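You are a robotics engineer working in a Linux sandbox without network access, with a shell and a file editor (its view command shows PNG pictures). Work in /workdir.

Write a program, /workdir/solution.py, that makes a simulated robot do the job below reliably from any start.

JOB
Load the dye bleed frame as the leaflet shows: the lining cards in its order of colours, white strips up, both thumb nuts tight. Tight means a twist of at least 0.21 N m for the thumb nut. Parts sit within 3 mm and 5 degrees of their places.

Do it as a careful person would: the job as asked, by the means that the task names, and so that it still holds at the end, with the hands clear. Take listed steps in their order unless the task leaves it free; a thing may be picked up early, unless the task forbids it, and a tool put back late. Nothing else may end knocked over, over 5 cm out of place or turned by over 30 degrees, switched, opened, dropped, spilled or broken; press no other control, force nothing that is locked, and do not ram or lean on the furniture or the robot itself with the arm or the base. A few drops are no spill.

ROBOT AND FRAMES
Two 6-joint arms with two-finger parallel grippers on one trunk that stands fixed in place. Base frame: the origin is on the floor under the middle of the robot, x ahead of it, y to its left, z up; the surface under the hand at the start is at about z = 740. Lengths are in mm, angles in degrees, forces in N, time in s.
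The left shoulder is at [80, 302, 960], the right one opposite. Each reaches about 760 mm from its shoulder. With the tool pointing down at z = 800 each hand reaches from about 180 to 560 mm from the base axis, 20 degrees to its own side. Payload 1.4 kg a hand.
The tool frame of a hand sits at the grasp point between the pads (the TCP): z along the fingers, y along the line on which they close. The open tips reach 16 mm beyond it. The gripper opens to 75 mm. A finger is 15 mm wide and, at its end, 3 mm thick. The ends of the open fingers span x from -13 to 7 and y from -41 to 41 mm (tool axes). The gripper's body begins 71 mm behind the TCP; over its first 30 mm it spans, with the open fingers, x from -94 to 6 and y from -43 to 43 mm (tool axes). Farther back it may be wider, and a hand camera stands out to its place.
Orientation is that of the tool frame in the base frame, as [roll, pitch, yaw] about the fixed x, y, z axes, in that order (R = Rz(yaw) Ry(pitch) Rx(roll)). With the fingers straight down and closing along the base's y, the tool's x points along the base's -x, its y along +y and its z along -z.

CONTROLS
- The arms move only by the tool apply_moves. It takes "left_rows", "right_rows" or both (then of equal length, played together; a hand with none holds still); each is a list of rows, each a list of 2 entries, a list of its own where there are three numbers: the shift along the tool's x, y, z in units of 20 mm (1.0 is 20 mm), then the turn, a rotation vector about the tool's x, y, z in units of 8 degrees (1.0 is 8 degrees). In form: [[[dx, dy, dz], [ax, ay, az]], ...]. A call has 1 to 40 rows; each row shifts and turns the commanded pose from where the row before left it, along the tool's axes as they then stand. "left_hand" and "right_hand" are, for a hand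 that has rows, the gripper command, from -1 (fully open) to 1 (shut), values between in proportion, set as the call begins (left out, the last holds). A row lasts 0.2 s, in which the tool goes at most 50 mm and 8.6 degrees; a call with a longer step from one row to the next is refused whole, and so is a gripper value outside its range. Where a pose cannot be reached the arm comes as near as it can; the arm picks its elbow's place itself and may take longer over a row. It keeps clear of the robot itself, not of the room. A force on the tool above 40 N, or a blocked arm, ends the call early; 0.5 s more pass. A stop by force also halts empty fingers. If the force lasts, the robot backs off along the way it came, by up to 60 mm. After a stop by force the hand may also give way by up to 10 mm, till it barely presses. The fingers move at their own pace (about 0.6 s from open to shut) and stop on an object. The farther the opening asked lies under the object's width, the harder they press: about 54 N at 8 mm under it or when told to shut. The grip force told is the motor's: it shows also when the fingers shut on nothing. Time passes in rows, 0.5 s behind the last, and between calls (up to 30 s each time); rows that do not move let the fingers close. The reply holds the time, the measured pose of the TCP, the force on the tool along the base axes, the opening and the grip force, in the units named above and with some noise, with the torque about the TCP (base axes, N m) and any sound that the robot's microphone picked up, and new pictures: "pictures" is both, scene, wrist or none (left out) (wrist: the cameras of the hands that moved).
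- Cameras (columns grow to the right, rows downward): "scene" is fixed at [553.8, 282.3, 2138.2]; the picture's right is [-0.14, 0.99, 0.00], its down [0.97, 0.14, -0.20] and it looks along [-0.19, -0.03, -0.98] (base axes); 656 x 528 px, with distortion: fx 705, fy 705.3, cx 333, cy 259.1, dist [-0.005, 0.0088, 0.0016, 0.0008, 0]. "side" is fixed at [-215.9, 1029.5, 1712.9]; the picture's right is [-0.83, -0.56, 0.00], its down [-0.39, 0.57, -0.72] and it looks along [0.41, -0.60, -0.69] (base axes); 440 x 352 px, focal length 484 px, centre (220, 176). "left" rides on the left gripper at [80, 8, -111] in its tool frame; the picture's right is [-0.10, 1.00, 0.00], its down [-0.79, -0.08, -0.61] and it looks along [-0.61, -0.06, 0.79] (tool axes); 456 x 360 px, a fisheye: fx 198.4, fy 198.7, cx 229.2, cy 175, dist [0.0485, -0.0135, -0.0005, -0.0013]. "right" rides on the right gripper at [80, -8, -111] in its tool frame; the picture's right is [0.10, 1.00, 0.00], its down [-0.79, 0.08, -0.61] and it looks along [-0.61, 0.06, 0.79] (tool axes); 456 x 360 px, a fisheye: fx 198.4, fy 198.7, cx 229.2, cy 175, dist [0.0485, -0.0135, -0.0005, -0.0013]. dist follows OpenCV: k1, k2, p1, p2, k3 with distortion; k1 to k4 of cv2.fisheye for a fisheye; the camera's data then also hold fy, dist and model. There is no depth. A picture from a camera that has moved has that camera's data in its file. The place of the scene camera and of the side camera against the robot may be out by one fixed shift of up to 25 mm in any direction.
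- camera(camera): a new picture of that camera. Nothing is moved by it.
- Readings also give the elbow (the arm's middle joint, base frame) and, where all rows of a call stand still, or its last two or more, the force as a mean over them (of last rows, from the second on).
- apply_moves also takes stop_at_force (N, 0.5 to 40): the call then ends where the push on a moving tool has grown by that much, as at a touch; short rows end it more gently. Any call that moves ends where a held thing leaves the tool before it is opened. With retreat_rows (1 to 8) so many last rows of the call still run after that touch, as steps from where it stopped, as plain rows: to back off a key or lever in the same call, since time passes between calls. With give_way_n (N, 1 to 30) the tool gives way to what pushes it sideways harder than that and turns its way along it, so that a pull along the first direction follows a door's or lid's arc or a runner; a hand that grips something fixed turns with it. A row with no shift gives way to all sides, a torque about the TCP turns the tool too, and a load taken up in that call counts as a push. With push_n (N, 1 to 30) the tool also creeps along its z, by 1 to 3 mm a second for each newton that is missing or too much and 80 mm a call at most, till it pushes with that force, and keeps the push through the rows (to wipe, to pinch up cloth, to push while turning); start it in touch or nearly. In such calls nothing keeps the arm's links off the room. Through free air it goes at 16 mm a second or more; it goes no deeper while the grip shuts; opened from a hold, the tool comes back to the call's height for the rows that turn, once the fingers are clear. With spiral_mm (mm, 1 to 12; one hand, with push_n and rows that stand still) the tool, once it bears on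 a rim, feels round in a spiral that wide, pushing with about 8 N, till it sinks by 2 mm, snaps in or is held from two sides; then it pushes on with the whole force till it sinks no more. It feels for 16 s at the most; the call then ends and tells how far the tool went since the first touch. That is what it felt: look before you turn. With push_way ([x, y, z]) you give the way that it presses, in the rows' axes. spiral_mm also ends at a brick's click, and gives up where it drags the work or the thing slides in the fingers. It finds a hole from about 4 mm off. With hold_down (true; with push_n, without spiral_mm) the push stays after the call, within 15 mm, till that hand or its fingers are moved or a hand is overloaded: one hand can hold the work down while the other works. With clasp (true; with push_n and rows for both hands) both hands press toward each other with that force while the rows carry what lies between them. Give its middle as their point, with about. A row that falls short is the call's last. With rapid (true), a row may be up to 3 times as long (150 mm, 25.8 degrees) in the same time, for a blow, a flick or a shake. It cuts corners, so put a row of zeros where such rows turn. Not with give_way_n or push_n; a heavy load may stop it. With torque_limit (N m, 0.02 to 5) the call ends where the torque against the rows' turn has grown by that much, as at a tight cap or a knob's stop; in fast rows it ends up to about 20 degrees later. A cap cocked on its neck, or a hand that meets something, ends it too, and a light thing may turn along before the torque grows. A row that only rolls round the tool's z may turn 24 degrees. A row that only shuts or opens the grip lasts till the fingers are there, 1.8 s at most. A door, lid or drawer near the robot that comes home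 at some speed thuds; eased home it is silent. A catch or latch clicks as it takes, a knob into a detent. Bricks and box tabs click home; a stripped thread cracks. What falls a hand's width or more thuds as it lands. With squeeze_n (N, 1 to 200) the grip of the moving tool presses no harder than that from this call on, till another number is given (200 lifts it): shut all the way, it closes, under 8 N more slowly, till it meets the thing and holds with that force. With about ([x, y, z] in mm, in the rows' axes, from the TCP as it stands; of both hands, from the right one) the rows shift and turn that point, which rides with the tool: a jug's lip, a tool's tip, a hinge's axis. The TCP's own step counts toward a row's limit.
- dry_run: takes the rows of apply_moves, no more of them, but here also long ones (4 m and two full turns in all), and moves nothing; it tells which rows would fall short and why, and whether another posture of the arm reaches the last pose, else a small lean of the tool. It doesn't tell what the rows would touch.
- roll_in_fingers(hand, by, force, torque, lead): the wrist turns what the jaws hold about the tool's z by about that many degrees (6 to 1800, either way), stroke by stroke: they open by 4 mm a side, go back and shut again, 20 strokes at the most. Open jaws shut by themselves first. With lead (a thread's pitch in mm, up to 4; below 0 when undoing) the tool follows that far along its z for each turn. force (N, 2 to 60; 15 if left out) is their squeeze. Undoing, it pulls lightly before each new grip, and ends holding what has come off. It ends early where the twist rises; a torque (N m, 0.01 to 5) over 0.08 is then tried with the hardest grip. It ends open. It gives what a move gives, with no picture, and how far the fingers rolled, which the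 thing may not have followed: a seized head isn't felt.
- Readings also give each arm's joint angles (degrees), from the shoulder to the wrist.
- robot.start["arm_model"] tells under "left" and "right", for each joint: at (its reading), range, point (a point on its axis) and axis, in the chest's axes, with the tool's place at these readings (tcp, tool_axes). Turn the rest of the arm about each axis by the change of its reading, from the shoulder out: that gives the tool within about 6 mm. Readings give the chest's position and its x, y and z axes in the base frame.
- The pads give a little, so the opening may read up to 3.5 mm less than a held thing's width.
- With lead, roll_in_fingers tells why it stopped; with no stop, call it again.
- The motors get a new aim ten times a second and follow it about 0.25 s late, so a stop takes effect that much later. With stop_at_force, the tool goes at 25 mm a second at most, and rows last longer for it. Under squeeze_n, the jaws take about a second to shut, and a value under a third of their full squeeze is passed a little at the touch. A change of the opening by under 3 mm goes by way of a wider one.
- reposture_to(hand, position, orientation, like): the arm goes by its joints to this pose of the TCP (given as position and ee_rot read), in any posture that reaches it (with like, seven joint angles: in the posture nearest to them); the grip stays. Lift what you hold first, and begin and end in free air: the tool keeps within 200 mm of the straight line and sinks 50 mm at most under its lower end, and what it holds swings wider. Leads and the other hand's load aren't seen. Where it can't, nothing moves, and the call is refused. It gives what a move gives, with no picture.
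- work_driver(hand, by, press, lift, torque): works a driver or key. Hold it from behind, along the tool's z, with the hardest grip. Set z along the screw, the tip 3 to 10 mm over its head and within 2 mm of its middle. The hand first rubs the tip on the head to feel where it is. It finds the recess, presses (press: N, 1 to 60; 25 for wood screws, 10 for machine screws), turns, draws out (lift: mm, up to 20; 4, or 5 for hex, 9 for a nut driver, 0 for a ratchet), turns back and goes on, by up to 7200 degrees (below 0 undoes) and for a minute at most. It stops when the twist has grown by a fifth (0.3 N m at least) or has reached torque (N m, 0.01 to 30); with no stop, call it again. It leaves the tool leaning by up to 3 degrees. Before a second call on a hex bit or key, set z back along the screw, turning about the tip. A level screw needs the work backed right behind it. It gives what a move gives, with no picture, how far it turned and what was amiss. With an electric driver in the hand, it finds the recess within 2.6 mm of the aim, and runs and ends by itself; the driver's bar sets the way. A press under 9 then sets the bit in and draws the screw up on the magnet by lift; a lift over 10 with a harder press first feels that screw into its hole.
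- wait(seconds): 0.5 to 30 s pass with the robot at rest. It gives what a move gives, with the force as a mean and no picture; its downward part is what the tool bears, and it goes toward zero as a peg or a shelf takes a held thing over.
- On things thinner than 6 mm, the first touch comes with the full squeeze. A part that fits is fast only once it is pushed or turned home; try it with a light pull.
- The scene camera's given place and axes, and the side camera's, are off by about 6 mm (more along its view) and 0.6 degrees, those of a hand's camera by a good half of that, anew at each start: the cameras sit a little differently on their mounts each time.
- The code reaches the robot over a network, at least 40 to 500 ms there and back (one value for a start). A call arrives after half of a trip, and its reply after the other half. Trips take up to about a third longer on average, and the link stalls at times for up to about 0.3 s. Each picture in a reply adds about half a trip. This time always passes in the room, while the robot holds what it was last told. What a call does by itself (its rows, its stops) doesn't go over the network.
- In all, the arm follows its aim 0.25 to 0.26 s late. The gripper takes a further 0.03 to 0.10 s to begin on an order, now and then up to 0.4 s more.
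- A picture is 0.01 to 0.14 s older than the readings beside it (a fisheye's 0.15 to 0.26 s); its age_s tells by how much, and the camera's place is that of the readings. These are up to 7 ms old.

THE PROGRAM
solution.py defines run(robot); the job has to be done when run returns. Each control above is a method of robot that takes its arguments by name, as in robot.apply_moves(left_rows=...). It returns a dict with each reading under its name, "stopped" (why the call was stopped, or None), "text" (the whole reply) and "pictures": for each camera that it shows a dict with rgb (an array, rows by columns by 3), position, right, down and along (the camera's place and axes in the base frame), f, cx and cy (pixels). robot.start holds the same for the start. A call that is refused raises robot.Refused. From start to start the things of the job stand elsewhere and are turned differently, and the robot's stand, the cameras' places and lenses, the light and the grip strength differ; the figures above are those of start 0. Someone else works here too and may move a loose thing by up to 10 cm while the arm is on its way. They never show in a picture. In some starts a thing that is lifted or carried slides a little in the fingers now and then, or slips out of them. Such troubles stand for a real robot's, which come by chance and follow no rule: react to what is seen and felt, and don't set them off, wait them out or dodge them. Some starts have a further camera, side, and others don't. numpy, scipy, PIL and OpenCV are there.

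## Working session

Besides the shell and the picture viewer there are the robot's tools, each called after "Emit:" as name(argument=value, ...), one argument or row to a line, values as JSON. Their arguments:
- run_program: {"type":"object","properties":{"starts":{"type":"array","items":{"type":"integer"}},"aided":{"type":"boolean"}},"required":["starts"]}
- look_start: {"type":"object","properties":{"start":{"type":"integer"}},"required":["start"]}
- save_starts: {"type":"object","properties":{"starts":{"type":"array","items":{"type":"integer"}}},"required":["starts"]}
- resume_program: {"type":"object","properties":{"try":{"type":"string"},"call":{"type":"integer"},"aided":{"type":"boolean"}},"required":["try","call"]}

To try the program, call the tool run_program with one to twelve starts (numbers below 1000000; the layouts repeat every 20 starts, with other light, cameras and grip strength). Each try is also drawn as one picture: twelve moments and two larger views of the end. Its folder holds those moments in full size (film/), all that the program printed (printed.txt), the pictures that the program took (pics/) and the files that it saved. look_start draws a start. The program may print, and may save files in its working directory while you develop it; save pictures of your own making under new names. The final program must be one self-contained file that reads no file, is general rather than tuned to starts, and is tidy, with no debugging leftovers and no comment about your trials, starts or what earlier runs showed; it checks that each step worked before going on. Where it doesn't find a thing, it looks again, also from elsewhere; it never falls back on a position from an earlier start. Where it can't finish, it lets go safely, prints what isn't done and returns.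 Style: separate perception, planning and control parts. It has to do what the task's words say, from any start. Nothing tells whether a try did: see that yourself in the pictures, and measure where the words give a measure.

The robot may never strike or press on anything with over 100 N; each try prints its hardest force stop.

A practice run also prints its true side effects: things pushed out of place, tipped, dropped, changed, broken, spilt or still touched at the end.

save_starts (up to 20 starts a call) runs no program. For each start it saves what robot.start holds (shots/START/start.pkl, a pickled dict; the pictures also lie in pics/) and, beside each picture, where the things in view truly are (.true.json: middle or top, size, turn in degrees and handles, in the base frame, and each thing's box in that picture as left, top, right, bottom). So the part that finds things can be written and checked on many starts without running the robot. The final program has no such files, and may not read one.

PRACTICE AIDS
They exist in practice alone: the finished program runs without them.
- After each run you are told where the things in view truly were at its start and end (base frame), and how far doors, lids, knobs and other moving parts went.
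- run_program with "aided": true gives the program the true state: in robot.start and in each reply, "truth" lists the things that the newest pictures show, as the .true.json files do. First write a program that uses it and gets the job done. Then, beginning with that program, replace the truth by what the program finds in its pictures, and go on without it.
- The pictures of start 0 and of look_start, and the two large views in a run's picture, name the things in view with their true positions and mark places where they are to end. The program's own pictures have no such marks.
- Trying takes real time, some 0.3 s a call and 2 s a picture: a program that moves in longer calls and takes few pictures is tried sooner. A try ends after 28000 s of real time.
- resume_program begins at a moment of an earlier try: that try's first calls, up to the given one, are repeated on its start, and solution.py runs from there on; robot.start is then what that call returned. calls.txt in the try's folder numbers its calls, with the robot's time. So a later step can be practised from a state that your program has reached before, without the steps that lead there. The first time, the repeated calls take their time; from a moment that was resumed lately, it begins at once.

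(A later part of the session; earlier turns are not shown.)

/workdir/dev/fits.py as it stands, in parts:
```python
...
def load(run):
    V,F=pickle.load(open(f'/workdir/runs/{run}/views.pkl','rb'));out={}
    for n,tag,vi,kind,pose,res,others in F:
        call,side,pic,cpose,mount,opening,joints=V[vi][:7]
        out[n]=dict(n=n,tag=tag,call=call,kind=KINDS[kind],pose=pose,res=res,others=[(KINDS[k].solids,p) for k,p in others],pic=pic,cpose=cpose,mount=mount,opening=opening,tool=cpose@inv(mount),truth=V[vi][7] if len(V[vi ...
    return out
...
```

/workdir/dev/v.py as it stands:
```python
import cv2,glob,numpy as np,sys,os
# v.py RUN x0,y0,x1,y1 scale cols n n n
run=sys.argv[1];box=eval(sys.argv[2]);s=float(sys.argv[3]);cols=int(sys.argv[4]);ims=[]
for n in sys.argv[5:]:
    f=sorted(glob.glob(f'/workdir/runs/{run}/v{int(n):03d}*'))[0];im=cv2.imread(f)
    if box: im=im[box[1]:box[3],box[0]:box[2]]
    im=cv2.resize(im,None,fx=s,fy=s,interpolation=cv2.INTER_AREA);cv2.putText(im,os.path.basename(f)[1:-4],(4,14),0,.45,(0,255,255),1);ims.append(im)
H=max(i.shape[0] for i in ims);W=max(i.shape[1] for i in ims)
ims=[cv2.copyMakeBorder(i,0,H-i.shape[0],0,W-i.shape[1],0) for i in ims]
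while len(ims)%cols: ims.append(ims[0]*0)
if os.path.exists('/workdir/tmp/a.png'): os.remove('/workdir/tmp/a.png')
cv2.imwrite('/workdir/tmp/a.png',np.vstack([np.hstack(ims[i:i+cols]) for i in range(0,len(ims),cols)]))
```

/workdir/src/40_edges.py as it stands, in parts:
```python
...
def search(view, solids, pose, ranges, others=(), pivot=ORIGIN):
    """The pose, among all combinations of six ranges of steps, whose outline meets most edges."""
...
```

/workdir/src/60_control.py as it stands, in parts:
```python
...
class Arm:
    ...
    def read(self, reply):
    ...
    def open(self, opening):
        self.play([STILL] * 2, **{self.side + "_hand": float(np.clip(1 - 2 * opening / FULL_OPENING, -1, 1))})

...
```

Emit:
run_program(
  starts=[1000,1002,1010,1011,1014,1015,1017,1018,1005,1008,1012,1013],
  aided=true,
)

```text
start 1000: the program ran to its end; ended at 929 s after 407 calls; force stops 0; side effects: none; picture: runs/020_start1000/film.png
truly, at the start (base frame, mm): frame base middle [488.0, 318.0, 783.0], turned -13.0 degrees; red lining card middle [415.0, -114.0, 753.0], turned -87.0 degrees; acrylic plate middle [337.0, 470.0, 755.0], turned -69.0 degrees; green lining card middle [309.0, -9.0, 753.0], turned -87.0 degrees; acrylic plate middle [298.0, 573.0, 755.0], turned -69.0 degrees; yellow lining card middle [409.0, -4.0, 753.0], turned -87.0 degrees; acrylic plate middle [431.0, 506.0, 755.0], turned -69.0 degrees; acrylic plate middle [524.0, 541.0, 755.0], turned -69.0 degrees; purple lining card middle [315.0, -119.0, 753.0], turned -87.0 degrees; guide pin middle [322.0, 250.0, 774.0], turned -94.0 degrees; guide pin middle [320.0, 206.0, 774.0], turned -94.0 degrees; guide pin middle [317.0, 162.0, 774.0], turned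 -94.0 degrees; acrylic plate middle [392.0, 609.0, 755.0], turned -69.0 degrees; guide pin middle [314.0, 118.0, 774.0], turned -94.0 degrees; brass washer middle [273.0, 217.0, 753.0], turned -94.0 degrees; brass washer middle [270.0, 157.0, 753.0], turned -94.0 degrees
truly, at the end (base frame, mm): frame base middle [488.0, 318.0, 783.0], turned -13.0 degrees; red lining card middle [488.0, 317.0, 765.0], turned -13.0 degrees; acrylic plate middle [489.0, 318.0, 761.0], turned 166.0 degrees; green lining card middle [486.0, 319.0, 774.0], turned -14.0 degrees; acrylic plate middle [488.0, 319.0, 770.0], turned 167.0 degrees; yellow lining card middle [488.0, 318.0, 783.0], turned -14.0 degrees; acrylic plate middle [487.0, 319.0, 778.0], turned 167.0 degrees; acrylic plate middle [488.0, 319.0, 802.0], turned 158.0 degrees; purple lining card middle [486.0, 317.0, 792.0], turned -13.0 degrees; guide pin middle [453.0, 290.0, 774.0], turned 121.0 degrees; guide pin middle [470.0, 359.0, 774.0], turned -103.0 degrees; guide pin middle [505.0, 277.0, 774.0], turned 108.0 degrees; acrylic plate middle [487.0, 318.0, 787.0], turned 169.0 degrees; guide pin middle [522.0, 346.0, 774.0], turned 110.0 degrees; brass washer middle [273.0, 217.0, 753.0], turned -94.0 degrees; brass washer middle [270.0, 157.0, 753.0], turned -94.0 degrees

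start 1002: the program ran to its end; ended at 860 s after 439 calls; force stops 0; side effects: none; picture: runs/020_start1002/film.png
truly, at the start (base frame, mm): frame base middle [480.0, 274.0, 783.0], turned 40.0 degrees; red lining card middle [423.0, -126.0, 753.0], turned -86.0 degrees; acrylic plate middle [330.0, 432.0, 755.0], turned -87.0 degrees; green lining card middle [315.0, -23.0, 753.0], turned -86.0 degrees; acrylic plate middle [325.0, 542.0, 755.0], turned -87.0 degrees; yellow lining card middle [415.0, -17.0, 753.0], turned -86.0 degrees; acrylic plate middle [430.0, 437.0, 755.0], turned -87.0 degrees; acrylic plate middle [530.0, 442.0, 755.0], turned -87.0 degrees; purple lining card middle [323.0, -133.0, 753.0], turned -86.0 degrees; guide pin middle [339.0, 300.0, 774.0], turned -88.0 degrees; guide pin middle [341.0, 256.0, 774.0], turned -88.0 degrees; guide pin middle [342.0, 212.0, 774.0], turned -88.0 degrees; acrylic plate middle [425.0, 547.0, 755.0], turned -87.0 degrees; guide pin middle [344.0, 168.0, 774.0], turned -88.0 degrees; brass washer middle [293.0, 262.0, 753.0], turned -88.0 degrees; brass washer middle [295.0, 202.0, 753.0], turned -88.0 degrees
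truly, at the end (base frame, mm): frame base middle [480.0, 274.0, 783.0], turned 40.0 degrees; red lining card middle [481.0, 275.0, 765.0], turned 40.0 degrees; acrylic plate middle [480.0, 273.0, 761.0], turned -141.0 degrees; green lining card middle [480.0, 275.0, 774.0], turned 40.0 degrees; acrylic plate middle [480.0, 274.0, 770.0], turned -141.0 degrees; yellow lining card middle [480.0, 275.0, 783.0], turned 39.0 degrees; acrylic plate middle [480.0, 273.0, 778.0], turned -141.0 degrees; acrylic plate middle [480.0, 274.0, 801.0], turned -147.0 degrees; purple lining card middle [480.0, 274.0, 792.0], turned 39.0 degrees; guide pin middle [479.0, 318.0, 774.0], turned -107.0 degrees; guide pin middle [524.0, 263.0, 774.0], turned 117.0 degrees; guide pin middle [437.0, 284.0, 774.0], turned -63.0 degrees; acrylic plate middle [480.0, 275.0, 787.0], turned -139.0 degrees; guide pin middle [482.0, 230.0, 774.0], turned -173.0 degrees; brass washer middle [293.0, 262.0, 753.0], turned -88.0 degrees; brass washer middle [295.0, 202.0, 753.0], turned -88.0 degrees
Trouble: the red card cannot be put in as it is held.

start 1010: the program ran to its end; ended at 1100 s after 579 calls; force stops 0; side effects: none; picture: runs/020_start1010/film.png
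truly, at the start (base frame, mm): frame base middle [476.0, 226.0, 783.0], turned -42.0 degrees; red lining card middle [444.0, -92.0, 753.0], turned -88.0 degrees; acrylic plate middle [319.0, 523.0, 755.0], turned -94.0 degrees; green lining card middle [340.0, 14.0, 753.0], turned -88.0 degrees; acrylic plate middle [327.0, 633.0, 755.0], turned -94.0 degrees; yellow lining card middle [440.0, 18.0, 753.0], turned -88.0 degrees; acrylic plate middle [418.0, 516.0, 755.0], turned -94.0 degrees; acrylic plate middle [518.0, 509.0, 755.0], turned -94.0 degrees; purple lining card middle [344.0, -95.0, 753.0], turned -88.0 degrees; guide pin middle [316.0, 276.0, 774.0], turned -90.0 degrees; guide pin middle [316.0, 232.0, 774.0], turned -90.0 degrees; guide pin middle [316.0, 188.0, 774.0], turned -90.0 degrees; acrylic plate middle [426.0, 625.0, 755.0], turned -94.0 degrees; guide pin middle [316.0, 144.0, 774.0], turned -90.0 degrees; brass washer middle [269.0, 239.0, 753.0], turned -90.0 degrees; brass washer middle [269.0, 179.0, 753.0], turned -90.0 degrees
truly, at the end (base frame, mm): frame base middle [476.0, 226.0, 783.0], turned -42.0 degrees; red lining card middle [477.0, 225.0, 765.0], turned -42.0 degrees; acrylic plate middle [476.0, 226.0, 761.0], turned 136.0 degrees; green lining card middle [476.0, 225.0, 774.0], turned -42.0 degrees; acrylic plate middle [475.0, 226.0, 778.0], turned 140.0 degrees; yellow lining card middle [476.0, 227.0, 783.0], turned -42.0 degrees; acrylic plate middle [476.0, 226.0, 770.0], turned 136.0 degrees; acrylic plate middle [474.0, 225.0, 796.0], turned 135.0 degrees; purple lining card middle [476.0, 226.0, 792.0], turned -42.0 degrees; guide pin middle [432.0, 217.0, 774.0], turned 87.0 degrees; guide pin middle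 [480.0, 270.0, 774.0], turned -132.0 degrees; guide pin middle [472.0, 181.0, 774.0], turned -54.0 degrees; acrylic plate middle [475.0, 224.0, 787.0], turned 137.0 degrees; guide pin middle [520.0, 233.0, 774.0], turned 93.0 degrees; brass washer middle [269.0, 240.0, 753.0], turned -90.0 degrees; brass washer middle [269.0, 180.0, 753.0], turned -90.0 degrees
Trouble: the plate does not go in.

start 1011: the program ran to its end; ended at 339 s after 173 calls; force stops 0; side effects: none; picture: runs/020_start1011/film.png
truly, at the start (base frame, mm): frame base middle [499.0, 271.0, 783.0], turned -57.0 degrees; red lining card middle [415.0, -101.0, 753.0], turned -74.0 degrees; acrylic plate middle [322.0, 468.0, 755.0], turned -95.0 degrees; green lining card middle [289.0, -22.0, 753.0], turned -74.0 degrees; acrylic plate middle [333.0, 578.0, 755.0], turned -95.0 degrees; yellow lining card middle [385.0, 5.0, 753.0], turned -74.0 degrees; acrylic plate middle [422.0, 459.0, 755.0], turned -95.0 degrees; acrylic plate middle [522.0, 449.0, 755.0], turned -95.0 degrees; purple lining card middle [319.0, -128.0, 753.0], turned -74.0 degrees; guide pin middle [342.0, 316.0, 774.0], turned -90.0 degrees; guide pin middle [342.0, 272.0, 774.0], turned -90.0 degrees; guide pin middle [342.0, 228.0, 774.0], turned -90.0 degrees; acrylic plate middle [433.0, 568.0, 755.0], turned -95.0 degrees; guide pin middle [342.0, 184.0, 774.0], turned -90.0 degrees; brass washer middle [295.0, 280.0, 753.0], turned -90.0 degrees; brass washer middle [295.0, 220.0, 753.0], turned -90.0 degrees
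truly, at the end (base frame, mm): frame base middle [499.0, 271.0, 783.0], turned -57.0 degrees; red lining card middle [415.0, -101.0, 753.0], turned -74.0 degrees; acrylic plate middle [507.0, 274.0, 778.0], turned 101.0 degrees; green lining card middle [289.0, -22.0, 753.0], turned -74.0 degrees; acrylic plate middle [333.0, 578.0, 755.0], turned -95.0 degrees; yellow lining card middle [385.0, 5.0, 753.0], turned -74.0 degrees; acrylic plate middle [422.0, 459.0, 755.0], turned -95.0 degrees; acrylic plate middle [522.0, 449.0, 755.0], turned -95.0 degrees; purple lining card middle [319.0, -128.0, 753.0], turned -74.0 degrees; guide pin middle [455.0, 275.0, 774.0], turned 93.0 degrees; guide pin middle [514.0, 315.0, 774.0], turned -161.0 degrees; guide pin middle [484.0, 228.0, 774.0], turned 16.0 degrees; acrylic plate middle [433.0, 568.0, 755.0], turned -95.0 degrees; guide pin middle [543.0, 267.0, 774.0], turned 48.0 degrees; brass washer middle [295.0, 280.0, 753.0], turned -90.0 degrees; brass washer middle [295.0, 220.0, 753.0], turned -90.0 degrees

start 1014: the program ran to its end; ended at 470 s after 247 calls; force stops 0; side effects: none; picture: runs/020_start1014/film.png
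truly, at the start (base frame, mm): frame base middle [452.0, 313.0, 783.0], turned 100.0 degrees; red lining card middle [417.0, -81.0, 753.0], turned -89.0 degrees; acrylic plate middle [289.0, 525.0, 755.0], turned -99.0 degrees; green lining card middle [314.0, 27.0, 753.0], turned -89.0 degrees; acrylic plate middle [306.0, 634.0, 755.0], turned -99.0 degrees; yellow lining card middle [414.0, 29.0, 753.0], turned -89.0 degrees; acrylic plate middle [388.0, 510.0, 755.0], turned -99.0 degrees; acrylic plate middle [487.0, 494.0, 755.0], turned -99.0 degrees; purple lining card middle [317.0, -83.0, 753.0], turned -89.0 degrees; guide pin middle [341.0, 315.0, 774.0], turned -89.0 degrees; guide pin middle [342.0, 271.0, 774.0], turned -89.0 degrees; guide pin middle [343.0, 227.0, 774.0], turned -89.0 degrees; acrylic plate middle [405.0, 618.0, 755.0], turned -99.0 degrees; guide pin middle [344.0, 183.0, 774.0], turned -89.0 degrees; brass washer middle [295.0, 278.0, 753.0], turned -89.0 degrees; brass washer middle [296.0, 218.0, 753.0], turned -89.0 degrees
truly, at the end (base frame, mm): frame base middle [452.0, 313.0, 783.0], turned 100.0 degrees; red lining card middle [453.0, 313.0, 765.0], turned -79.0 degrees; acrylic plate middle [451.0, 314.0, 761.0], turned 101.0 degrees; green lining card middle [314.0, 27.0, 753.0], turned -89.0 degrees; acrylic plate middle [306.0, 634.0, 755.0], turned -99.0 degrees; yellow lining card middle [414.0, 29.0, 753.0], turned -89.0 degrees; acrylic plate middle [448.0, 314.0, 790.0], turned 112.0 degrees; acrylic plate middle [487.0, 494.0, 755.0], turned -99.0 degrees; purple lining card middle [317.0, -83.0, 753.0], turned -89.0 degrees; guide pin middle [412.0, 334.0, 774.0], turned 145.0 degrees; guide pin middle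 [481.0, 346.0, 774.0], turned 178.0 degrees; guide pin middle [422.0, 281.0, 774.0], turned -19.0 degrees; acrylic plate middle [405.0, 618.0, 755.0], turned -99.0 degrees; guide pin middle [492.0, 292.0, 774.0], turned -92.0 degrees; brass washer middle [295.0, 278.0, 753.0], turned -89.0 degrees; brass washer middle [296.0, 218.0, 753.0], turned -89.0 degrees

start 1015: the program ran to its end; ended at 876 s after 397 calls; force stops 0; side effects: none; picture: runs/020_start1015/film.png
truly, at the start (base frame, mm): frame base middle [469.0, 295.0, 783.0], turned 166.0 degrees; red lining card middle [420.0, -75.0, 753.0], turned -86.0 degrees; acrylic plate middle [341.0, 484.0, 755.0], turned -85.0 degrees; green lining card middle [313.0, 28.0, 753.0], turned -86.0 degrees; acrylic plate middle [331.0, 594.0, 755.0], turned -85.0 degrees; yellow lining card middle [413.0, 34.0, 753.0], turned -86.0 degrees; acrylic plate middle [440.0, 493.0, 755.0], turned -85.0 degrees; acrylic plate middle [540.0, 502.0, 755.0], turned -85.0 degrees; purple lining card middle [321.0, -82.0, 753.0], turned -86.0 degrees; guide pin middle [318.0, 316.0, 774.0], turned -87.0 degrees; guide pin middle [320.0, 272.0, 774.0], turned -87.0 degrees; guide pin middle [322.0, 228.0, 774.0], turned -87.0 degrees; acrylic plate middle [431.0, 603.0, 755.0], turned -85.0 degrees; guide pin middle [324.0, 184.0, 774.0], turned -87.0 degrees; brass washer middle [273.0, 278.0, 753.0], turned -87.0 degrees; brass washer middle [276.0, 218.0, 753.0], turned -87.0 degrees
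truly, at the end (base frame, mm): frame base middle [469.0, 295.0, 783.0], turned 166.0 degrees; red lining card middle [468.0, 294.0, 765.0], turned -14.0 degrees; acrylic plate middle [468.0, 295.0, 761.0], turned 167.0 degrees; acrylic plate middle [469.0, 295.0, 770.0], turned 165.0 degrees; acrylic plate middle [468.0, 295.0, 778.0], turned 162.0 degrees; acrylic plate middle [468.0, 294.0, 796.0], turned 163.0 degrees; purple lining card middle [468.0, 293.0, 792.0], turned -18.0 degrees; guide pin middle [434.0, 268.0, 774.0], turned 121.0 degrees; guide pin middle [452.0, 336.0, 774.0], turned -119.0 degrees; guide pin middle [486.0, 253.0, 774.0], turned 109.0 degrees; acrylic plate middle [468.0, 296.0, 787.0], turned 163.0 degrees; guide pin middle [503.0, 322.0, 774.0], turned 29.0 degrees; brass washer middle [273.0, 277.0, 753.0], turned -87.0 degrees; brass washer middle [276.0, 218.0, 753.0], turned -87.0 degrees; pressure plate middle [516.0, -13.0, 756.0], turned -86.0 degrees; thumb nut middle [252.0, 438.0, 748.0], turned -37.0 degrees

start 1017: the program ran to its end; ended at 652 s after 390 calls; force stops 0; side effects: none; picture: runs/020_start1017/film.png
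truly, at the start (base frame, mm): frame base middle [537.0, 244.0, 783.0], turned -33.0 degrees; red lining card middle [474.0, -82.0, 753.0], turned -81.0 degrees; acrylic plate middle [360.0, 532.0, 755.0], turned -98.0 degrees; green lining card middle [358.0, 11.0, 753.0], turned -81.0 degrees; acrylic plate middle [375.0, 641.0, 755.0], turned -98.0 degrees; yellow lining card middle [457.0, 26.0, 753.0], turned -81.0 degrees; acrylic plate middle [459.0, 519.0, 755.0], turned -98.0 degrees; acrylic plate middle [558.0, 506.0, 755.0], turned -98.0 degrees; purple lining card middle [375.0, -98.0, 753.0], turned -81.0 degrees; guide pin middle [393.0, 300.0, 774.0], turned -87.0 degrees; guide pin middle [395.0, 256.0, 774.0], turned -87.0 degrees; guide pin middle [398.0, 212.0, 774.0], turned -87.0 degrees; acrylic plate middle [474.0, 628.0, 755.0], turned -98.0 degrees; guide pin middle [400.0, 168.0, 774.0], turned -87.0 degrees; brass washer middle [348.0, 261.0, 753.0], turned -87.0 degrees; brass washer middle [351.0, 201.0, 753.0], turned -87.0 degrees
truly, at the end (base frame, mm): frame base middle [538.0, 244.0, 783.0], turned -32.0 degrees; red lining card middle [474.0, -82.0, 753.0], turned -81.0 degrees; acrylic plate middle [360.0, 532.0, 755.0], turned -98.0 degrees; green lining card middle [358.0, 11.0, 753.0], turned -81.0 degrees; acrylic plate middle [375.0, 641.0, 755.0], turned -98.0 degrees; yellow lining card middle [457.0, 26.0, 753.0], turned -81.0 degrees; acrylic plate middle [459.0, 519.0, 755.0], turned -98.0 degrees; acrylic plate middle [558.0, 506.0, 755.0], turned -98.0 degrees; purple lining card middle [375.0, -98.0, 753.0], turned -81.0 degrees; guide pin middle [496.0, 229.0, 774.0], turned 88.0 degrees; guide pin middle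 [533.0, 288.0, 774.0], turned -122.0 degrees; guide pin middle [544.0, 201.0, 774.0], turned 24.0 degrees; acrylic plate middle [474.0, 628.0, 755.0], turned -98.0 degrees; guide pin middle [294.0, 551.0, 770.0], turned 1.0 degrees; brass washer middle [348.0, 261.0, 753.0], turned -87.0 degrees; brass washer middle [351.0, 201.0, 753.0], turned -87.0 degrees
Trouble: the pin does not sit right.
Trouble: the pin does not go in.
Trouble: no pin is to be seen.

start 1018: the program ran to its end; ended at 172 s after 53 calls; force stops 0; side effects: none; picture: runs/020_start1018/film.png
truly, at the start (base frame, mm): frame base middle [469.0, -211.0, 783.0], turned -97.0 degrees; red lining card middle [441.0, -621.0, 753.0], turned -80.0 degrees; acrylic plate middle [299.0, -36.0, 755.0], turned -88.0 degrees; green lining card middle [323.0, -530.0, 753.0], turned -80.0 degrees; acrylic plate middle [295.0, 74.0, 755.0], turned -88.0 degrees; yellow lining card middle [422.0, -513.0, 753.0], turned -80.0 degrees; acrylic plate middle [399.0, -33.0, 755.0], turned -88.0 degrees; acrylic plate middle [498.0, -30.0, 755.0], turned -88.0 degrees; purple lining card middle [342.0, -638.0, 753.0], turned -80.0 degrees; guide pin middle [325.0, -225.0, 774.0], turned -95.0 degrees; guide pin middle [321.0, -269.0, 774.0], turned -95.0 degrees; guide pin middle [317.0, -313.0, 774.0], turned -95.0 degrees; acrylic plate middle [395.0, 77.0, 755.0], turned -88.0 degrees; guide pin middle [314.0, -357.0, 774.0], turned -95.0 degrees; brass washer middle [275.0, -257.0, 753.0], turned -95.0 degrees; brass washer middle [270.0, -317.0, 753.0], turned -95.0 degrees
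truly, at the end (base frame, mm): frame base middle [469.0, -211.0, 783.0], turned -97.0 degrees; red lining card middle [441.0, -621.0, 753.0], turned -80.0 degrees; acrylic plate middle [299.0, -36.0, 755.0], turned -88.0 degrees; green lining card middle [323.0, -530.0, 753.0], turned -80.0 degrees; acrylic plate middle [295.0, 74.0, 755.0], turned -88.0 degrees; yellow lining card middle [422.0, -513.0, 753.0], turned -80.0 degrees; acrylic plate middle [399.0, -33.0, 755.0], turned -88.0 degrees; acrylic plate middle [498.0, -30.0, 755.0], turned -88.0 degrees; purple lining card middle [342.0, -638.0, 753.0], turned -80.0 degrees; guide pin middle [325.0, -225.0, 774.0], turned -95.0 degrees; guide pin middle [321.0, -269.0, 774.0], turned -95.0 degrees; guide pin middle [317.0, -313.0, 774.0], turned -95.0 degrees; acrylic plate middle [395.0, 77.0, 755.0], turned -88.0 degrees; guide pin middle [314.0, -357.0, 774.0], turned -95.0 degrees; brass washer middle [275.0, -257.0, 753.0], turned -95.0 degrees; brass washer middle [270.0, -317.0, 753.0], turned -95.0 degrees
Trouble: the right arm's looks do not agree.
Trouble: the left arm's looks do not agree.
Trouble: no pin is to be seen.

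start 1005: the program ran to its end; ended at 618 s after 268 calls; force stops 0; side effects: none; picture: runs/020_start1005/film.png
truly, at the start (base frame, mm): frame base middle [473.0, 126.0, 783.0], turned -91.0 degrees; red lining card middle [378.0, -199.0, 753.0], turned -96.0 degrees; acrylic plate middle [305.0, 395.0, 755.0], turned -95.0 degrees; green lining card middle [291.0, -79.0, 753.0], turned -96.0 degrees; acrylic plate middle [315.0, 505.0, 755.0], turned -95.0 degrees; yellow lining card middle [390.0, -90.0, 753.0], turned -96.0 degrees; acrylic plate middle [404.0, 386.0, 755.0], turned -95.0 degrees; acrylic plate middle [504.0, 377.0, 755.0], turned -95.0 degrees; purple lining card middle [278.0, -188.0, 753.0], turned -96.0 degrees; guide pin middle [302.0, 250.0, 774.0], turned -89.0 degrees; guide pin middle [303.0, 206.0, 774.0], turned -89.0 degrees; guide pin middle [304.0, 162.0, 774.0], turned -89.0 degrees; acrylic plate middle [414.0, 496.0, 755.0], turned -95.0 degrees; guide pin middle [305.0, 118.0, 774.0], turned -89.0 degrees; brass washer middle [256.0, 213.0, 753.0], turned -89.0 degrees; brass washer middle [257.0, 153.0, 753.0], turned -89.0 degrees
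truly, at the end (base frame, mm): frame base middle [473.0, 126.0, 783.0], turned -91.0 degrees; red lining card middle [472.0, 127.0, 765.0], turned -92.0 degrees; acrylic plate middle [472.0, 126.0, 761.0], turned 89.0 degrees; green lining card middle [291.0, -79.0, 753.0], turned -96.0 degrees; acrylic plate middle [472.0, 125.0, 770.0], turned 90.0 degrees; yellow lining card middle [390.0, -90.0, 753.0], turned -96.0 degrees; acrylic plate middle [404.0, 386.0, 755.0], turned -95.0 degrees; acrylic plate middle [504.0, 377.0, 755.0], turned -95.0 degrees; purple lining card middle [278.0, -188.0, 753.0], turned -96.0 degrees; guide pin middle [438.0, 154.0, 774.0], turned 74.0 degrees; guide pin middle [509.0, 152.0, 774.0], turned 180.0 degrees; guide pin middle [437.0, 99.0, 774.0], turned -31.0 degrees; acrylic plate middle [414.0, 496.0, 755.0], turned -95.0 degrees; guide pin middle [507.0, 98.0, 774.0], turned 47.0 degrees; brass washer middle [256.0, 213.0, 753.0], turned -89.0 degrees; brass washer middle [257.0, 153.0, 753.0], turned -89.0 degrees
Trouble: the green card is not where it was.
Trouble: the green card is not where it was.
Trouble: the green card is not where it was.

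start 1008: the program ran to its end; ended at 712 s after 328 calls; force stops 0; side effects: none; picture: runs/020_start1008/film.png
truly, at the start (base frame, mm): frame base middle [497.0, 118.0, 783.0], turned 78.0 degrees; red lining card middle [428.0, -169.0, 753.0], turned -98.0 degrees; acrylic plate middle [353.0, 461.0, 755.0], turned -86.0 degrees; green lining card middle [345.0, -46.0, 753.0], turned -98.0 degrees; acrylic plate middle [345.0, 571.0, 755.0], turned -86.0 degrees; yellow lining card middle [444.0, -60.0, 753.0], turned -98.0 degrees; acrylic plate middle [452.0, 468.0, 755.0], turned -86.0 degrees; acrylic plate middle [552.0, 475.0, 755.0], turned -86.0 degrees; purple lining card middle [329.0, -155.0, 753.0], turned -98.0 degrees; guide pin middle [393.0, 280.0, 774.0], turned -90.0 degrees; guide pin middle [393.0, 236.0, 774.0], turned -90.0 degrees; guide pin middle [393.0, 192.0, 774.0], turned -90.0 degrees; acrylic plate middle [444.0, 578.0, 755.0], turned -86.0 degrees; guide pin middle [393.0, 148.0, 774.0], turned -90.0 degrees; brass washer middle [346.0, 243.0, 753.0], turned -90.0 degrees; brass washer middle [346.0, 183.0, 753.0], turned -90.0 degrees
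truly, at the end (base frame, mm): frame base middle [497.0, 118.0, 783.0], turned 78.0 degrees; red lining card middle [498.0, 118.0, 765.0], turned -102.0 degrees; acrylic plate middle [498.0, 119.0, 761.0], turned 79.0 degrees; green lining card middle [498.0, 118.0, 774.0], turned -102.0 degrees; acrylic plate middle [497.0, 119.0, 770.0], turned 78.0 degrees; yellow lining card middle [496.0, 118.0, 794.0], turned -110.0 degrees; acrylic plate middle [499.0, 118.0, 779.0], turned 78.0 degrees; acrylic plate middle [552.0, 475.0, 755.0], turned -86.0 degrees; purple lining card middle [329.0, -155.0, 753.0], turned -98.0 degrees; guide pin middle [469.0, 152.0, 774.0], turned 123.0 degrees; guide pin middle [537.0, 137.0, 774.0], turned -136.0 degrees; guide pin middle [458.0, 99.0, 774.0], turned -44.0 degrees; acrylic plate middle [444.0, 578.0, 755.0], turned -86.0 degrees; guide pin middle [527.0, 84.0, 774.0], turned -57.0 degrees; brass washer middle [346.0, 243.0, 753.0], turned -90.0 degrees; brass washer middle [346.0, 183.0, 753.0], turned -90.0 degrees

start 1012: the program ran to its end; ended at 549 s after 298 calls; force stops 0; side effects: none; picture: runs/020_start1012/film.png
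truly, at the start (base frame, mm): frame base middle [550.0, 184.0, 783.0], turned 46.0 degrees; red lining card middle [477.0, -94.0, 753.0], turned -93.0 degrees; acrylic plate middle [365.0, 481.0, 755.0], turned -77.0 degrees; green lining card middle [383.0, 21.0, 753.0], turned -93.0 degrees; acrylic plate middle [340.0, 588.0, 755.0], turned -77.0 degrees; yellow lining card middle [482.0, 16.0, 753.0], turned -93.0 degrees; acrylic plate middle [462.0, 504.0, 755.0], turned -77.0 degrees; acrylic plate middle [560.0, 526.0, 755.0], turned -77.0 degrees; purple lining card middle [377.0, -89.0, 753.0], turned -93.0 degrees; guide pin middle [404.0, 298.0, 774.0], turned -90.0 degrees; guide pin middle [404.0, 254.0, 774.0], turned -90.0 degrees; guide pin middle [403.0, 210.0, 774.0], turned -90.0 degrees; acrylic plate middle [438.0, 611.0, 755.0], turned -77.0 degrees; guide pin middle [403.0, 166.0, 774.0], turned -90.0 degrees; brass washer middle [357.0, 262.0, 753.0], turned -90.0 degrees; brass washer middle [356.0, 202.0, 753.0], turned -90.0 degrees
truly, at the end (base frame, mm): frame base middle [550.0, 184.0, 783.0], turned 46.0 degrees; red lining card middle [549.0, 183.0, 765.0], turned 47.0 degrees; acrylic plate middle [550.0, 183.0, 761.0], turned -133.0 degrees; green lining card middle [550.0, 185.0, 774.0], turned 45.0 degrees; acrylic plate middle [549.0, 184.0, 770.0], turned -136.0 degrees; yellow lining card middle [546.0, 182.0, 797.0], turned 46.0 degrees; acrylic plate middle [549.0, 184.0, 779.0], turned -134.0 degrees; acrylic plate middle [560.0, 526.0, 755.0], turned -77.0 degrees; purple lining card middle [377.0, -89.0, 753.0], turned -93.0 degrees; guide pin middle [543.0, 227.0, 774.0], turned -32.0 degrees; guide pin middle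 [593.0, 179.0, 774.0], turned 1.0 degrees; guide pin middle [505.0, 189.0, 774.0], turned -76.0 degrees; acrylic plate middle [438.0, 611.0, 755.0], turned -77.0 degrees; guide pin middle [556.0, 140.0, 774.0], turned -93.0 degrees; brass washer middle [357.0, 262.0, 753.0], turned -90.0 degrees; brass washer middle [356.0, 202.0, 753.0], turned -90.0 degrees

start 1013: the program ran to its end; ended at 836 s after 398 calls; force stops 0; side effects: none; picture: runs/020_start1013/film.png
truly, at the start (base frame, mm): frame base middle [523.0, 276.0, 783.0], turned -158.0 degrees; red lining card middle [459.0, -145.0, 753.0], turned -80.0 degrees; acrylic plate middle [354.0, 429.0, 755.0], turned -86.0 degrees; green lining card middle [341.0, -53.0, 753.0], turned -80.0 degrees; acrylic plate middle [347.0, 539.0, 755.0], turned -86.0 degrees; yellow lining card middle [440.0, -37.0, 753.0], turned -80.0 degrees; acrylic plate middle [453.0, 436.0, 755.0], turned -86.0 degrees; acrylic plate middle [553.0, 442.0, 755.0], turned -86.0 degrees; purple lining card middle [360.0, -162.0, 753.0], turned -80.0 degrees; guide pin middle [386.0, 238.0, 774.0], turned -94.0 degrees; guide pin middle [383.0, 194.0, 774.0], turned -94.0 degrees; guide pin middle [380.0, 150.0, 774.0], turned -94.0 degrees; acrylic plate middle [446.0, 545.0, 755.0], turned -86.0 degrees; guide pin middle [377.0, 107.0, 774.0], turned -94.0 degrees; brass washer middle [337.0, 205.0, 753.0], turned -94.0 degrees; brass washer middle [333.0, 146.0, 753.0], turned -94.0 degrees
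truly, at the end (base frame, mm): frame base middle [523.0, 276.0, 783.0], turned -158.0 degrees; red lining card middle [522.0, 275.0, 765.0], turned 24.0 degrees; acrylic plate middle [524.0, 275.0, 761.0], turned -159.0 degrees; green lining card middle [524.0, 275.0, 774.0], turned 22.0 degrees; acrylic plate middle [523.0, 276.0, 770.0], turned -159.0 degrees; yellow lining card middle [523.0, 275.0, 783.0], turned 21.0 degrees; acrylic plate middle [523.0, 275.0, 778.0], turned -158.0 degrees; acrylic plate middle [524.0, 275.0, 796.0], turned -157.0 degrees; purple lining card middle [523.0, 275.0, 792.0], turned 22.0 degrees; guide pin middle [535.0, 318.0, 774.0], turned -56.0 degrees; guide pin middle [562.0, 253.0, 774.0], turned 96.0 degrees; guide pin middle [485.0, 298.0, 774.0], turned -69.0 degrees; acrylic plate middle [524.0, 275.0, 787.0], turned -158.0 degrees; guide pin middle [511.0, 233.0, 774.0], turned -23.0 degrees; brass washer middle [337.0, 205.0, 753.0], turned -94.0 degrees; brass washer middle [333.0, 146.0, 753.0], turned -94.0 degrees
```

```bash
cd /workdir && python3 - <<'E'
import glob,pickle,numpy as np,re
for d in sorted(glob.glob('runs/020_start*')):
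    L=open(d+'/out.txt').read().split('\n');out=[];last=None;seen=set()
    for l in L:
        if ' DROP ' in l: out.append(l.split('DROP ')[1].split()[0][:1])
        if 'FELL' in l:
            m=re.search(r'FELL \w+ (.*?) \[(.*)\] tilt (\S+) yaw (\S+)',l);q=[float(x) for x in m[2].split()]
            if (np.hypot(q[0],q[1])>4 or float(m[3])>3): out.append(f'<{m[1].split()[0]} {q} t{m[3]} y{m[4]}>')
        if 'TROUBLE' in l: out.append('!'+l.split()[0]+l.split('TROUBLE')[1][:45]+';')
        if 'CAUGHT' in l: out.append('c'+l.split()[3][:2])
        if 'NOT DOWN' in l: out.append('nd')
        if 'SLID' in l: out.append('s')
    print(d[14:],' '.join(out))
E
```

```text
1000 s c18 a a s l h l a a a a <acrylic [-0.0, 1.0, 62.0] t10 y-9.0>
1002 h s !343.0 the red card cannot be put in as it is held; h a l h h a h a <acrylic [0.0, -0.0, 61.0] t10 y-7.0>
1005 s a s a s c86 l !535.0 the green card is not where it was; !562.1 the green card is not where it was; !589.6 the green card is not where it was; !618.0 the green card is not where it was;
1008 a a a l a a <yellow [-0.0, 1.0, 54.0] t23 y-8.0>
1010 c18 c18 h a h a a l a l c86 c86 c86 c86 c86 c86 c86 c86 !1003.3 the plate does not go in; s l
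1011 a <acrylic [2.0, 8.0, 38.0] t27 y-22.0>
1012 h s a a h a s a <yellow [-4.0, 1.0, 57.0] t22 y0.0>
1013 c18 a h a a l h l a h
1014 c18 a s a a <acrylic [2.0, 4.0, 50.0] t27 y12.0>
1015 a a a h a h a a l
1017 !254.0 the pin does not sit right; c18 c18 c18 c18 c18 c18 c18 c18 !620.8 the pin does not go in; !643.6 no pin is to be seen; !643.6 no pin is to be seen;
1018 !55.0 the right arm's looks do not agree; !98.7 the left arm's looks do not agree; !165.1 no pin is to be seen; !171.6 no pin is to be seen;
```

```bash
cd /workdir && cat src/45_calibration.py | sed -n '4,90p'; head -22 runs/020_start1018/out.txt | cut -c1-200; python3 dev/v.py 020_start1018 None 0.42 3 1 2 3 4 5 6
```

```text
JOINT_PLAY = np.array([0.2, 0.1, 0.1, 0.15, 0.25, 0.15])


class Calibration:
    """By how much an arm's joint readings are off, and where its camera truly sits."""

    def __init__(self, side):
        self.side, self.done = side, False
        self.offsets, self.mount = np.zeros(6), camera_mount(side)
        self.mount_steps, self.sightings = [], []

    def tool(self, joints):
        return forward(self.side, joints + self.offsets)

    def joints(self, pose):
        return inverse(self.side, pose) - self.offsets

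    def finger_mount(self):
        step = np.median(self.mount_steps, axis=0) if self.mount_steps else np.zeros(6)
        return camera_mount(self.side) @ motion(step)

    def see_fingers(self, picture, opening):
        mount, support = measure_mount(picture, self.side, opening)
        if support > LEAST_SUPPORT:
            self.mount_steps.append(as_step(inv(camera_mount(self.side)) @ mount))
        if not self.sightings:
            self.mount = self.finger_mount()

    def add(self, thing, joints, view, found):
        """Notes a fit of a thing, weighted by its edges and by the play of the joints."""
        effects = joint_effects(self.side, joints + self.offsets, found.pose[:3, 3])
        effects = np.kron(np.eye(2), found.pose[:3, :3].T) @ effects * JOINT_PLAY
        covariance = (inv(found.information + 1e-3 * np.eye(6)) + effects @ effects.T
                      + np.diag([0.3, 0.3, 0.4, 0.1, 0.1, 0.1]) ** 2)
        self.sightings.append((thing, joints, inv(view.pose) @ found.pose, np.linalg.cholesky(inv(covariance)).T))

    def solve(self, expected, doubt):
        """Updates the errors, given the things' rough poses; gives their poses and each look's misfit."""
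        spread = np.r_[[1.5] * 6, 0.25, 0.25, 0.3, 0.15, 0.15, 0.15, [doubt, doubt, doubt / 5] * len(expected)]
        by_fingers = self.finger_mount()

        def unpack(x):
            poses = {thing: pose @ shift(*step[:2]) @ turn(z=step[2])
                     for (thing, pose), step in zip(expected.items(), x[12:].reshape(-1, 3))}
            return x[:6], turn(*x[9:12]) @ by_fingers @ shift(*x[6:9]), poses

        def misfits(x):
            offsets, mount, poses = unpack(x)
            return np.concatenate([x / spread] + [
                weight @ as_step(inv(forward(self.side, joints + offsets) @ mount @ seen) @ poses[thing])
                for thing, joints, seen, weight in self.sightings])

        result = least_squares(misfits, np.zeros(len(spread)), loss="soft_l1", f_scale=2.0, x_scale=spread, max_nfev=60)
        self.offsets, self.mount, poses = unpack(result.x)
        return poses, norm(result.fun[len(spread):].reshape(-1, 6), axis=1)

    def refine(self, expected, doubt):
        """Solves for the errors without the looks that disagree; gives the poses of the things seen."""
        while True:
            poses, misfits = self.solve({thing: expected[thing] for thing, *_ in self.sightings}, doubt)
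            if misfits.max() < 8 or len(misfits) < 3:
                return poses
            del self.sightings[misfits.argmax()]


def camera_error(view, seen, known):
    """The change of a fixed camera's pose that takes things from where it saw them to where they are."""
    before, after = (np.vstack([apply(poses[thing], thing.kind.solids[0].corners()) for thing in known])
                     for poses in (seen, known))

    def misfits(step):
        pixels = project(view.picture, apply(inv(view.pose @ motion(step)), after))
        return np.r_[(pixels - view.project(before)).ravel() / 2, step / [15, 15, 15, 0.6, 0.6, 0.6]]

    return motion(least_squares(misfits, np.zeros(6), loss="soft_l1").x)


  10.9 #4 survey [('base', 722, -422, 0), ('tray', 435, -578, 0), ('red c', 451, -631, 12), ('green', 333, -539, 12), ('yello', 432, -522, 12), ('purpl', 352, -648, 12), ('top p', 541, -559, 12), ('pl
  29.9 #8 sight base [-56.6    2.3   15.52  -0.86   0.21 -16.81] 0.91 v002
  29.9 #8   cal right [ 0.61  1.23  0.22 -0.44 -0.51 -0.57] misfit 0.6 [ 1.   -0.12  2.03 -0.09 -0.01 -0.19] 1
  34.6 #10 sight base [ -5.19  11.24 -18.92  -0.41   4.89  18.49] 0.60 v003
  34.6 #10   cal right [ 0.05 -2.29  0.06  6.52 -5.72 -4.56] misfit 62.6 [ 1.    0.02  2.2  -0.04 -0.02 -0.17] 2
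  42.2 #12 sight base NONE v004
  46.9 #14 sight base NONE v005
  50.2 #16 sight base NONE v006
  55.0 #18 sight tray [53.49 17.14 13.63 -0.98 -0.76  6.64] 0.68 v007
  55.0 #18   cal right [-0.35 -1.55  1.29  4.2  -4.11 -1.67] misfit 66.3 [ 1.09  0.27  2.25  0.05 -0.05 -0.17] 6
  55.0 #18   cal right [-0.2  -0.72  0.29  4.68 -3.63 -0.79] misfit 2.6 [ 1.08 -0.02  2.13 -0.05 -0.04 -0.15] 6
  55.0 #18 !!! TROUBLE the right arm's looks do not agree
  61.1 #20 survey [('base', 688, 402, 0), ('tray', 435, -578, 0), ('red c', 451, -631, 12), ('green', 333, -539, 12), ('yello', 432, -522, 12), ('purpl', 352, -648, 12), ('top p', 541, -559, 12), ('pl
  78.0 #24 sight base NONE v009
  82.8 #26 sight base NONE v010
  89.8 #28 sight base NONE v011
  94.9 #30 sight base NONE v012
  98.7 #32 sight base NONE v013
  98.7 #32 !!! TROUBLE the left arm's looks do not agree
 106.1 #34 survey [('base', 481, -218, 0), ('tray', 436, -577, 0), ('red c', 451, -631, 12), ('green', 333, -539, 12), ('yello', 432, -522, 12), ('purpl', 352, -648, 12), ('top p', 541, -559, 12), ('p
 123.1 #38 sight base [11.13 45.94  5.5   3.91 -1.19  2.93] 0.96 v015
 123.1 #38   cal right [-0.39 -0.05  0.14  0.82 -1.02  0.3 ] misfit 0.2 [ 1.09 -0.12  2.2  -0.09 -0.04 -0.15] 7
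```

View /workdir/tmp/a.png

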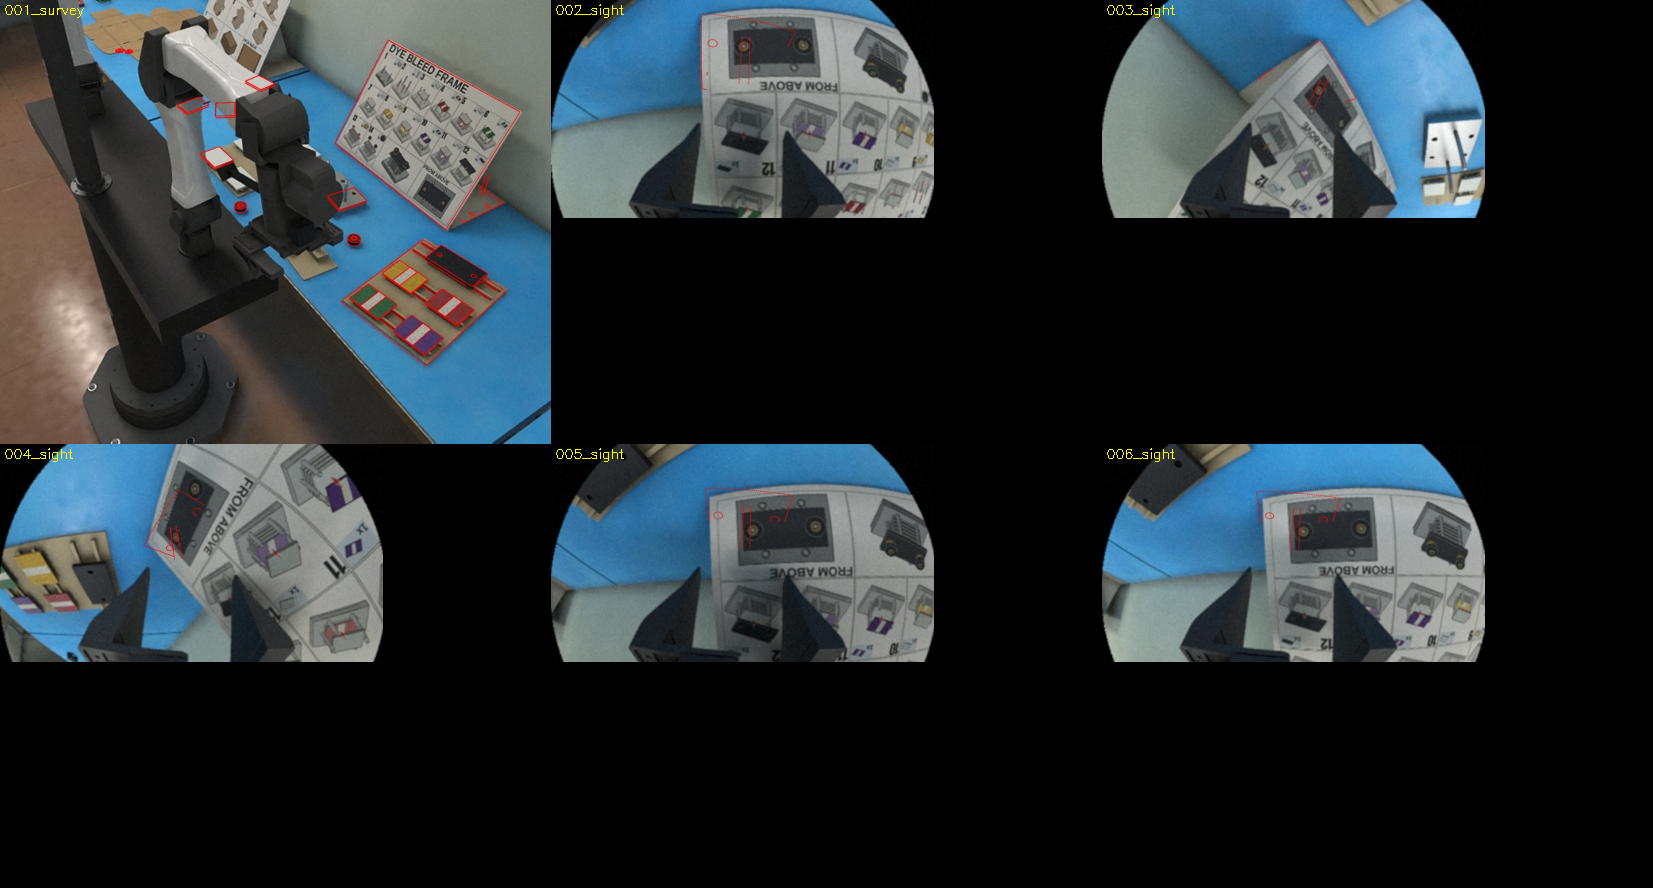

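Emit:
save_starts(
  starts=[1018,1019,1020,1021,1022,1023,1024,1025,1026,1027,1028,1029,1030,1031,1032,1033,1034,1035,1036,1037],
)

```text
shots/1018: start.pkl, pics/000_scene.true.json, pics/000_right.true.json, pics/000_left.true.json, pics/000_side.true.json
shots/1019: start.pkl, pics/000_scene.true.json, pics/000_right.true.json, pics/000_left.true.json, pics/000_side.true.json
shots/1020: start.pkl, pics/000_scene.true.json, pics/000_right.true.json, pics/000_left.true.json, pics/000_side.true.json
shots/1021: start.pkl, pics/000_scene.true.json, pics/000_right.true.json, pics/000_left.true.json, pics/000_side.true.json
shots/1022: start.pkl, pics/000_scene.true.json, pics/000_right.true.json, pics/000_left.true.json, pics/000_side.true.json
shots/1023: start.pkl, pics/000_scene.true.json, pics/000_right.true.json, pics/000_left.true.json, pics/000_side.true.json
shots/1024: start.pkl, pics/000_scene.true.json, pics/000_right.true.json, pics/000_left.true.json, pics/000_side.true.json
shots/1025: start.pkl, pics/000_scene.true.json, pics/000_right.true.json, pics/000_left.true.json, pics/000_side.true.json
shots/1026: start.pkl, pics/000_scene.true.json, pics/000_right.true.json, pics/000_left.true.json, pics/000_side.true.json
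shots/1027: start.pkl, pics/000_scene.true.json, pics/000_right.true.json, pics/000_left.true.json, pics/000_side.true.json
shots/1028: start.pkl, pics/000_scene.true.json, pics/000_right.true.json, pics/000_left.true.json, pics/000_side.true.json
shots/1029: start.pkl, pics/000_scene.true.json, pics/000_right.true.json, pics/000_left.true.json, pics/000_side.true.json
shots/1030: start.pkl, pics/000_scene.true.json, pics/000_right.true.json, pics/000_left.true.json, pics/000_side.true.json
shots/1031: start.pkl, pics/000_scene.true.json, pics/000_right.true.json, pics/000_left.true.json, pics/000_side.true.json
shots/1032: start.pkl, pics/000_scene.true.json, pics/000_right.true.json, pics/000_left.true.json, pics/000_side.true.json
shots/1033: start.pkl, pics/000_scene.true.json, pics/000_right.true.json, pics/000_left.true.json, pics/000_side.true.json
shots/1034: start.pkl, pics/000_scene.true.json, pics/000_right.true.json, pics/000_left.true.json, pics/000_side.true.json
shots/1035: start.pkl, pics/000_scene.true.json, pics/000_right.true.json, pics/000_left.true.json, pics/000_side.true.json
shots/1036: start.pkl, pics/000_scene.true.json, pics/000_right.true.json, pics/000_left.true.json, pics/000_side.true.json
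shots/1037: start.pkl, pics/000_scene.true.json, pics/000_right.true.json, pics/000_left.true.json, pics/000_side.true.json
```

```bash
cd /workdir && python3 - <<'E'
import glob,json,numpy as np
P=[]
for f in glob.glob('shots/*/pics/000_scene.json')+glob.glob('runs/020_*/pics/000_scene.json'):
    j=json.load(open(f));P.append((f.split('/')[1].replace('020_start',''),*np.round(j['position'],-1).astype(int)))
P.sort(key=lambda p:p[1])
print('; '.join('%s:%d,%d,%d'%p for p in P))
E
```

```text
1018:-250,-1100,1650; 1018:-250,-1100,1650; 19:-20,720,1970; 1021:-20,-20,2150; 1013:-10,340,2140; 23:0,80,2190; 24:100,280,2160; 4:110,170,2180; 39:160,-390,1690; 15:160,460,1750; 3:190,280,1880; 26:190,310,1820; 7:190,10,1840; 1:190,40,1830; 21:210,370,1840; 25:450,100,1790; 10:460,270,1800; 1026:460,340,1830; 1033:470,140,2140; 1015:480,310,2130; 5:500,20,2130; 17:500,220,1800; 1034:520,360,2130; 22:530,300,1770; 35:540,410,1760; 0:550,280,2140; 1036:550,-10,1780; 33:560,0,1840; 2:560,190,1760; 14:560,340,1770; 16:560,160,1800; 34:560,60,2110; 1023:570,180,1800; 1017:570,160,1790; 1014:570,250,2130; 1002:570,400,1740; 1030:580,440,1750; 1020:580,110,1760; 13:580,170,2130; 1027:580,370,1800; 8:590,180,1790; 36:590,60,1780; 1011:590,260,1760; 1022:600,40,1730; 1037:600,530,1750; 29:600,0,2110; 31:600,180,1750; 18:600,-470,1750; 37:600,70,1770; 1010:600,160,1760; 6:610,550,2140; 30:610,360,1760; 1035:610,290,2110; 12:610,270,1760; 11:620,160,1750; 1000:620,380,2120; 27:630,530,1750; 1025:630,80,1730; 20:630,70,2110; 1012:630,150,1750; 1029:640,470,1730; 1024:650,150,1760; 1028:650,350,1760; 1031:660,30,2090; 38:660,-260,1740; 1005:660,-20,2090; 9:670,140,1760; 28:670,220,2130; 32:680,320,1740; 1008:680,270,1760; 1032:700,570,2060; 1019:760,-30,1800
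```

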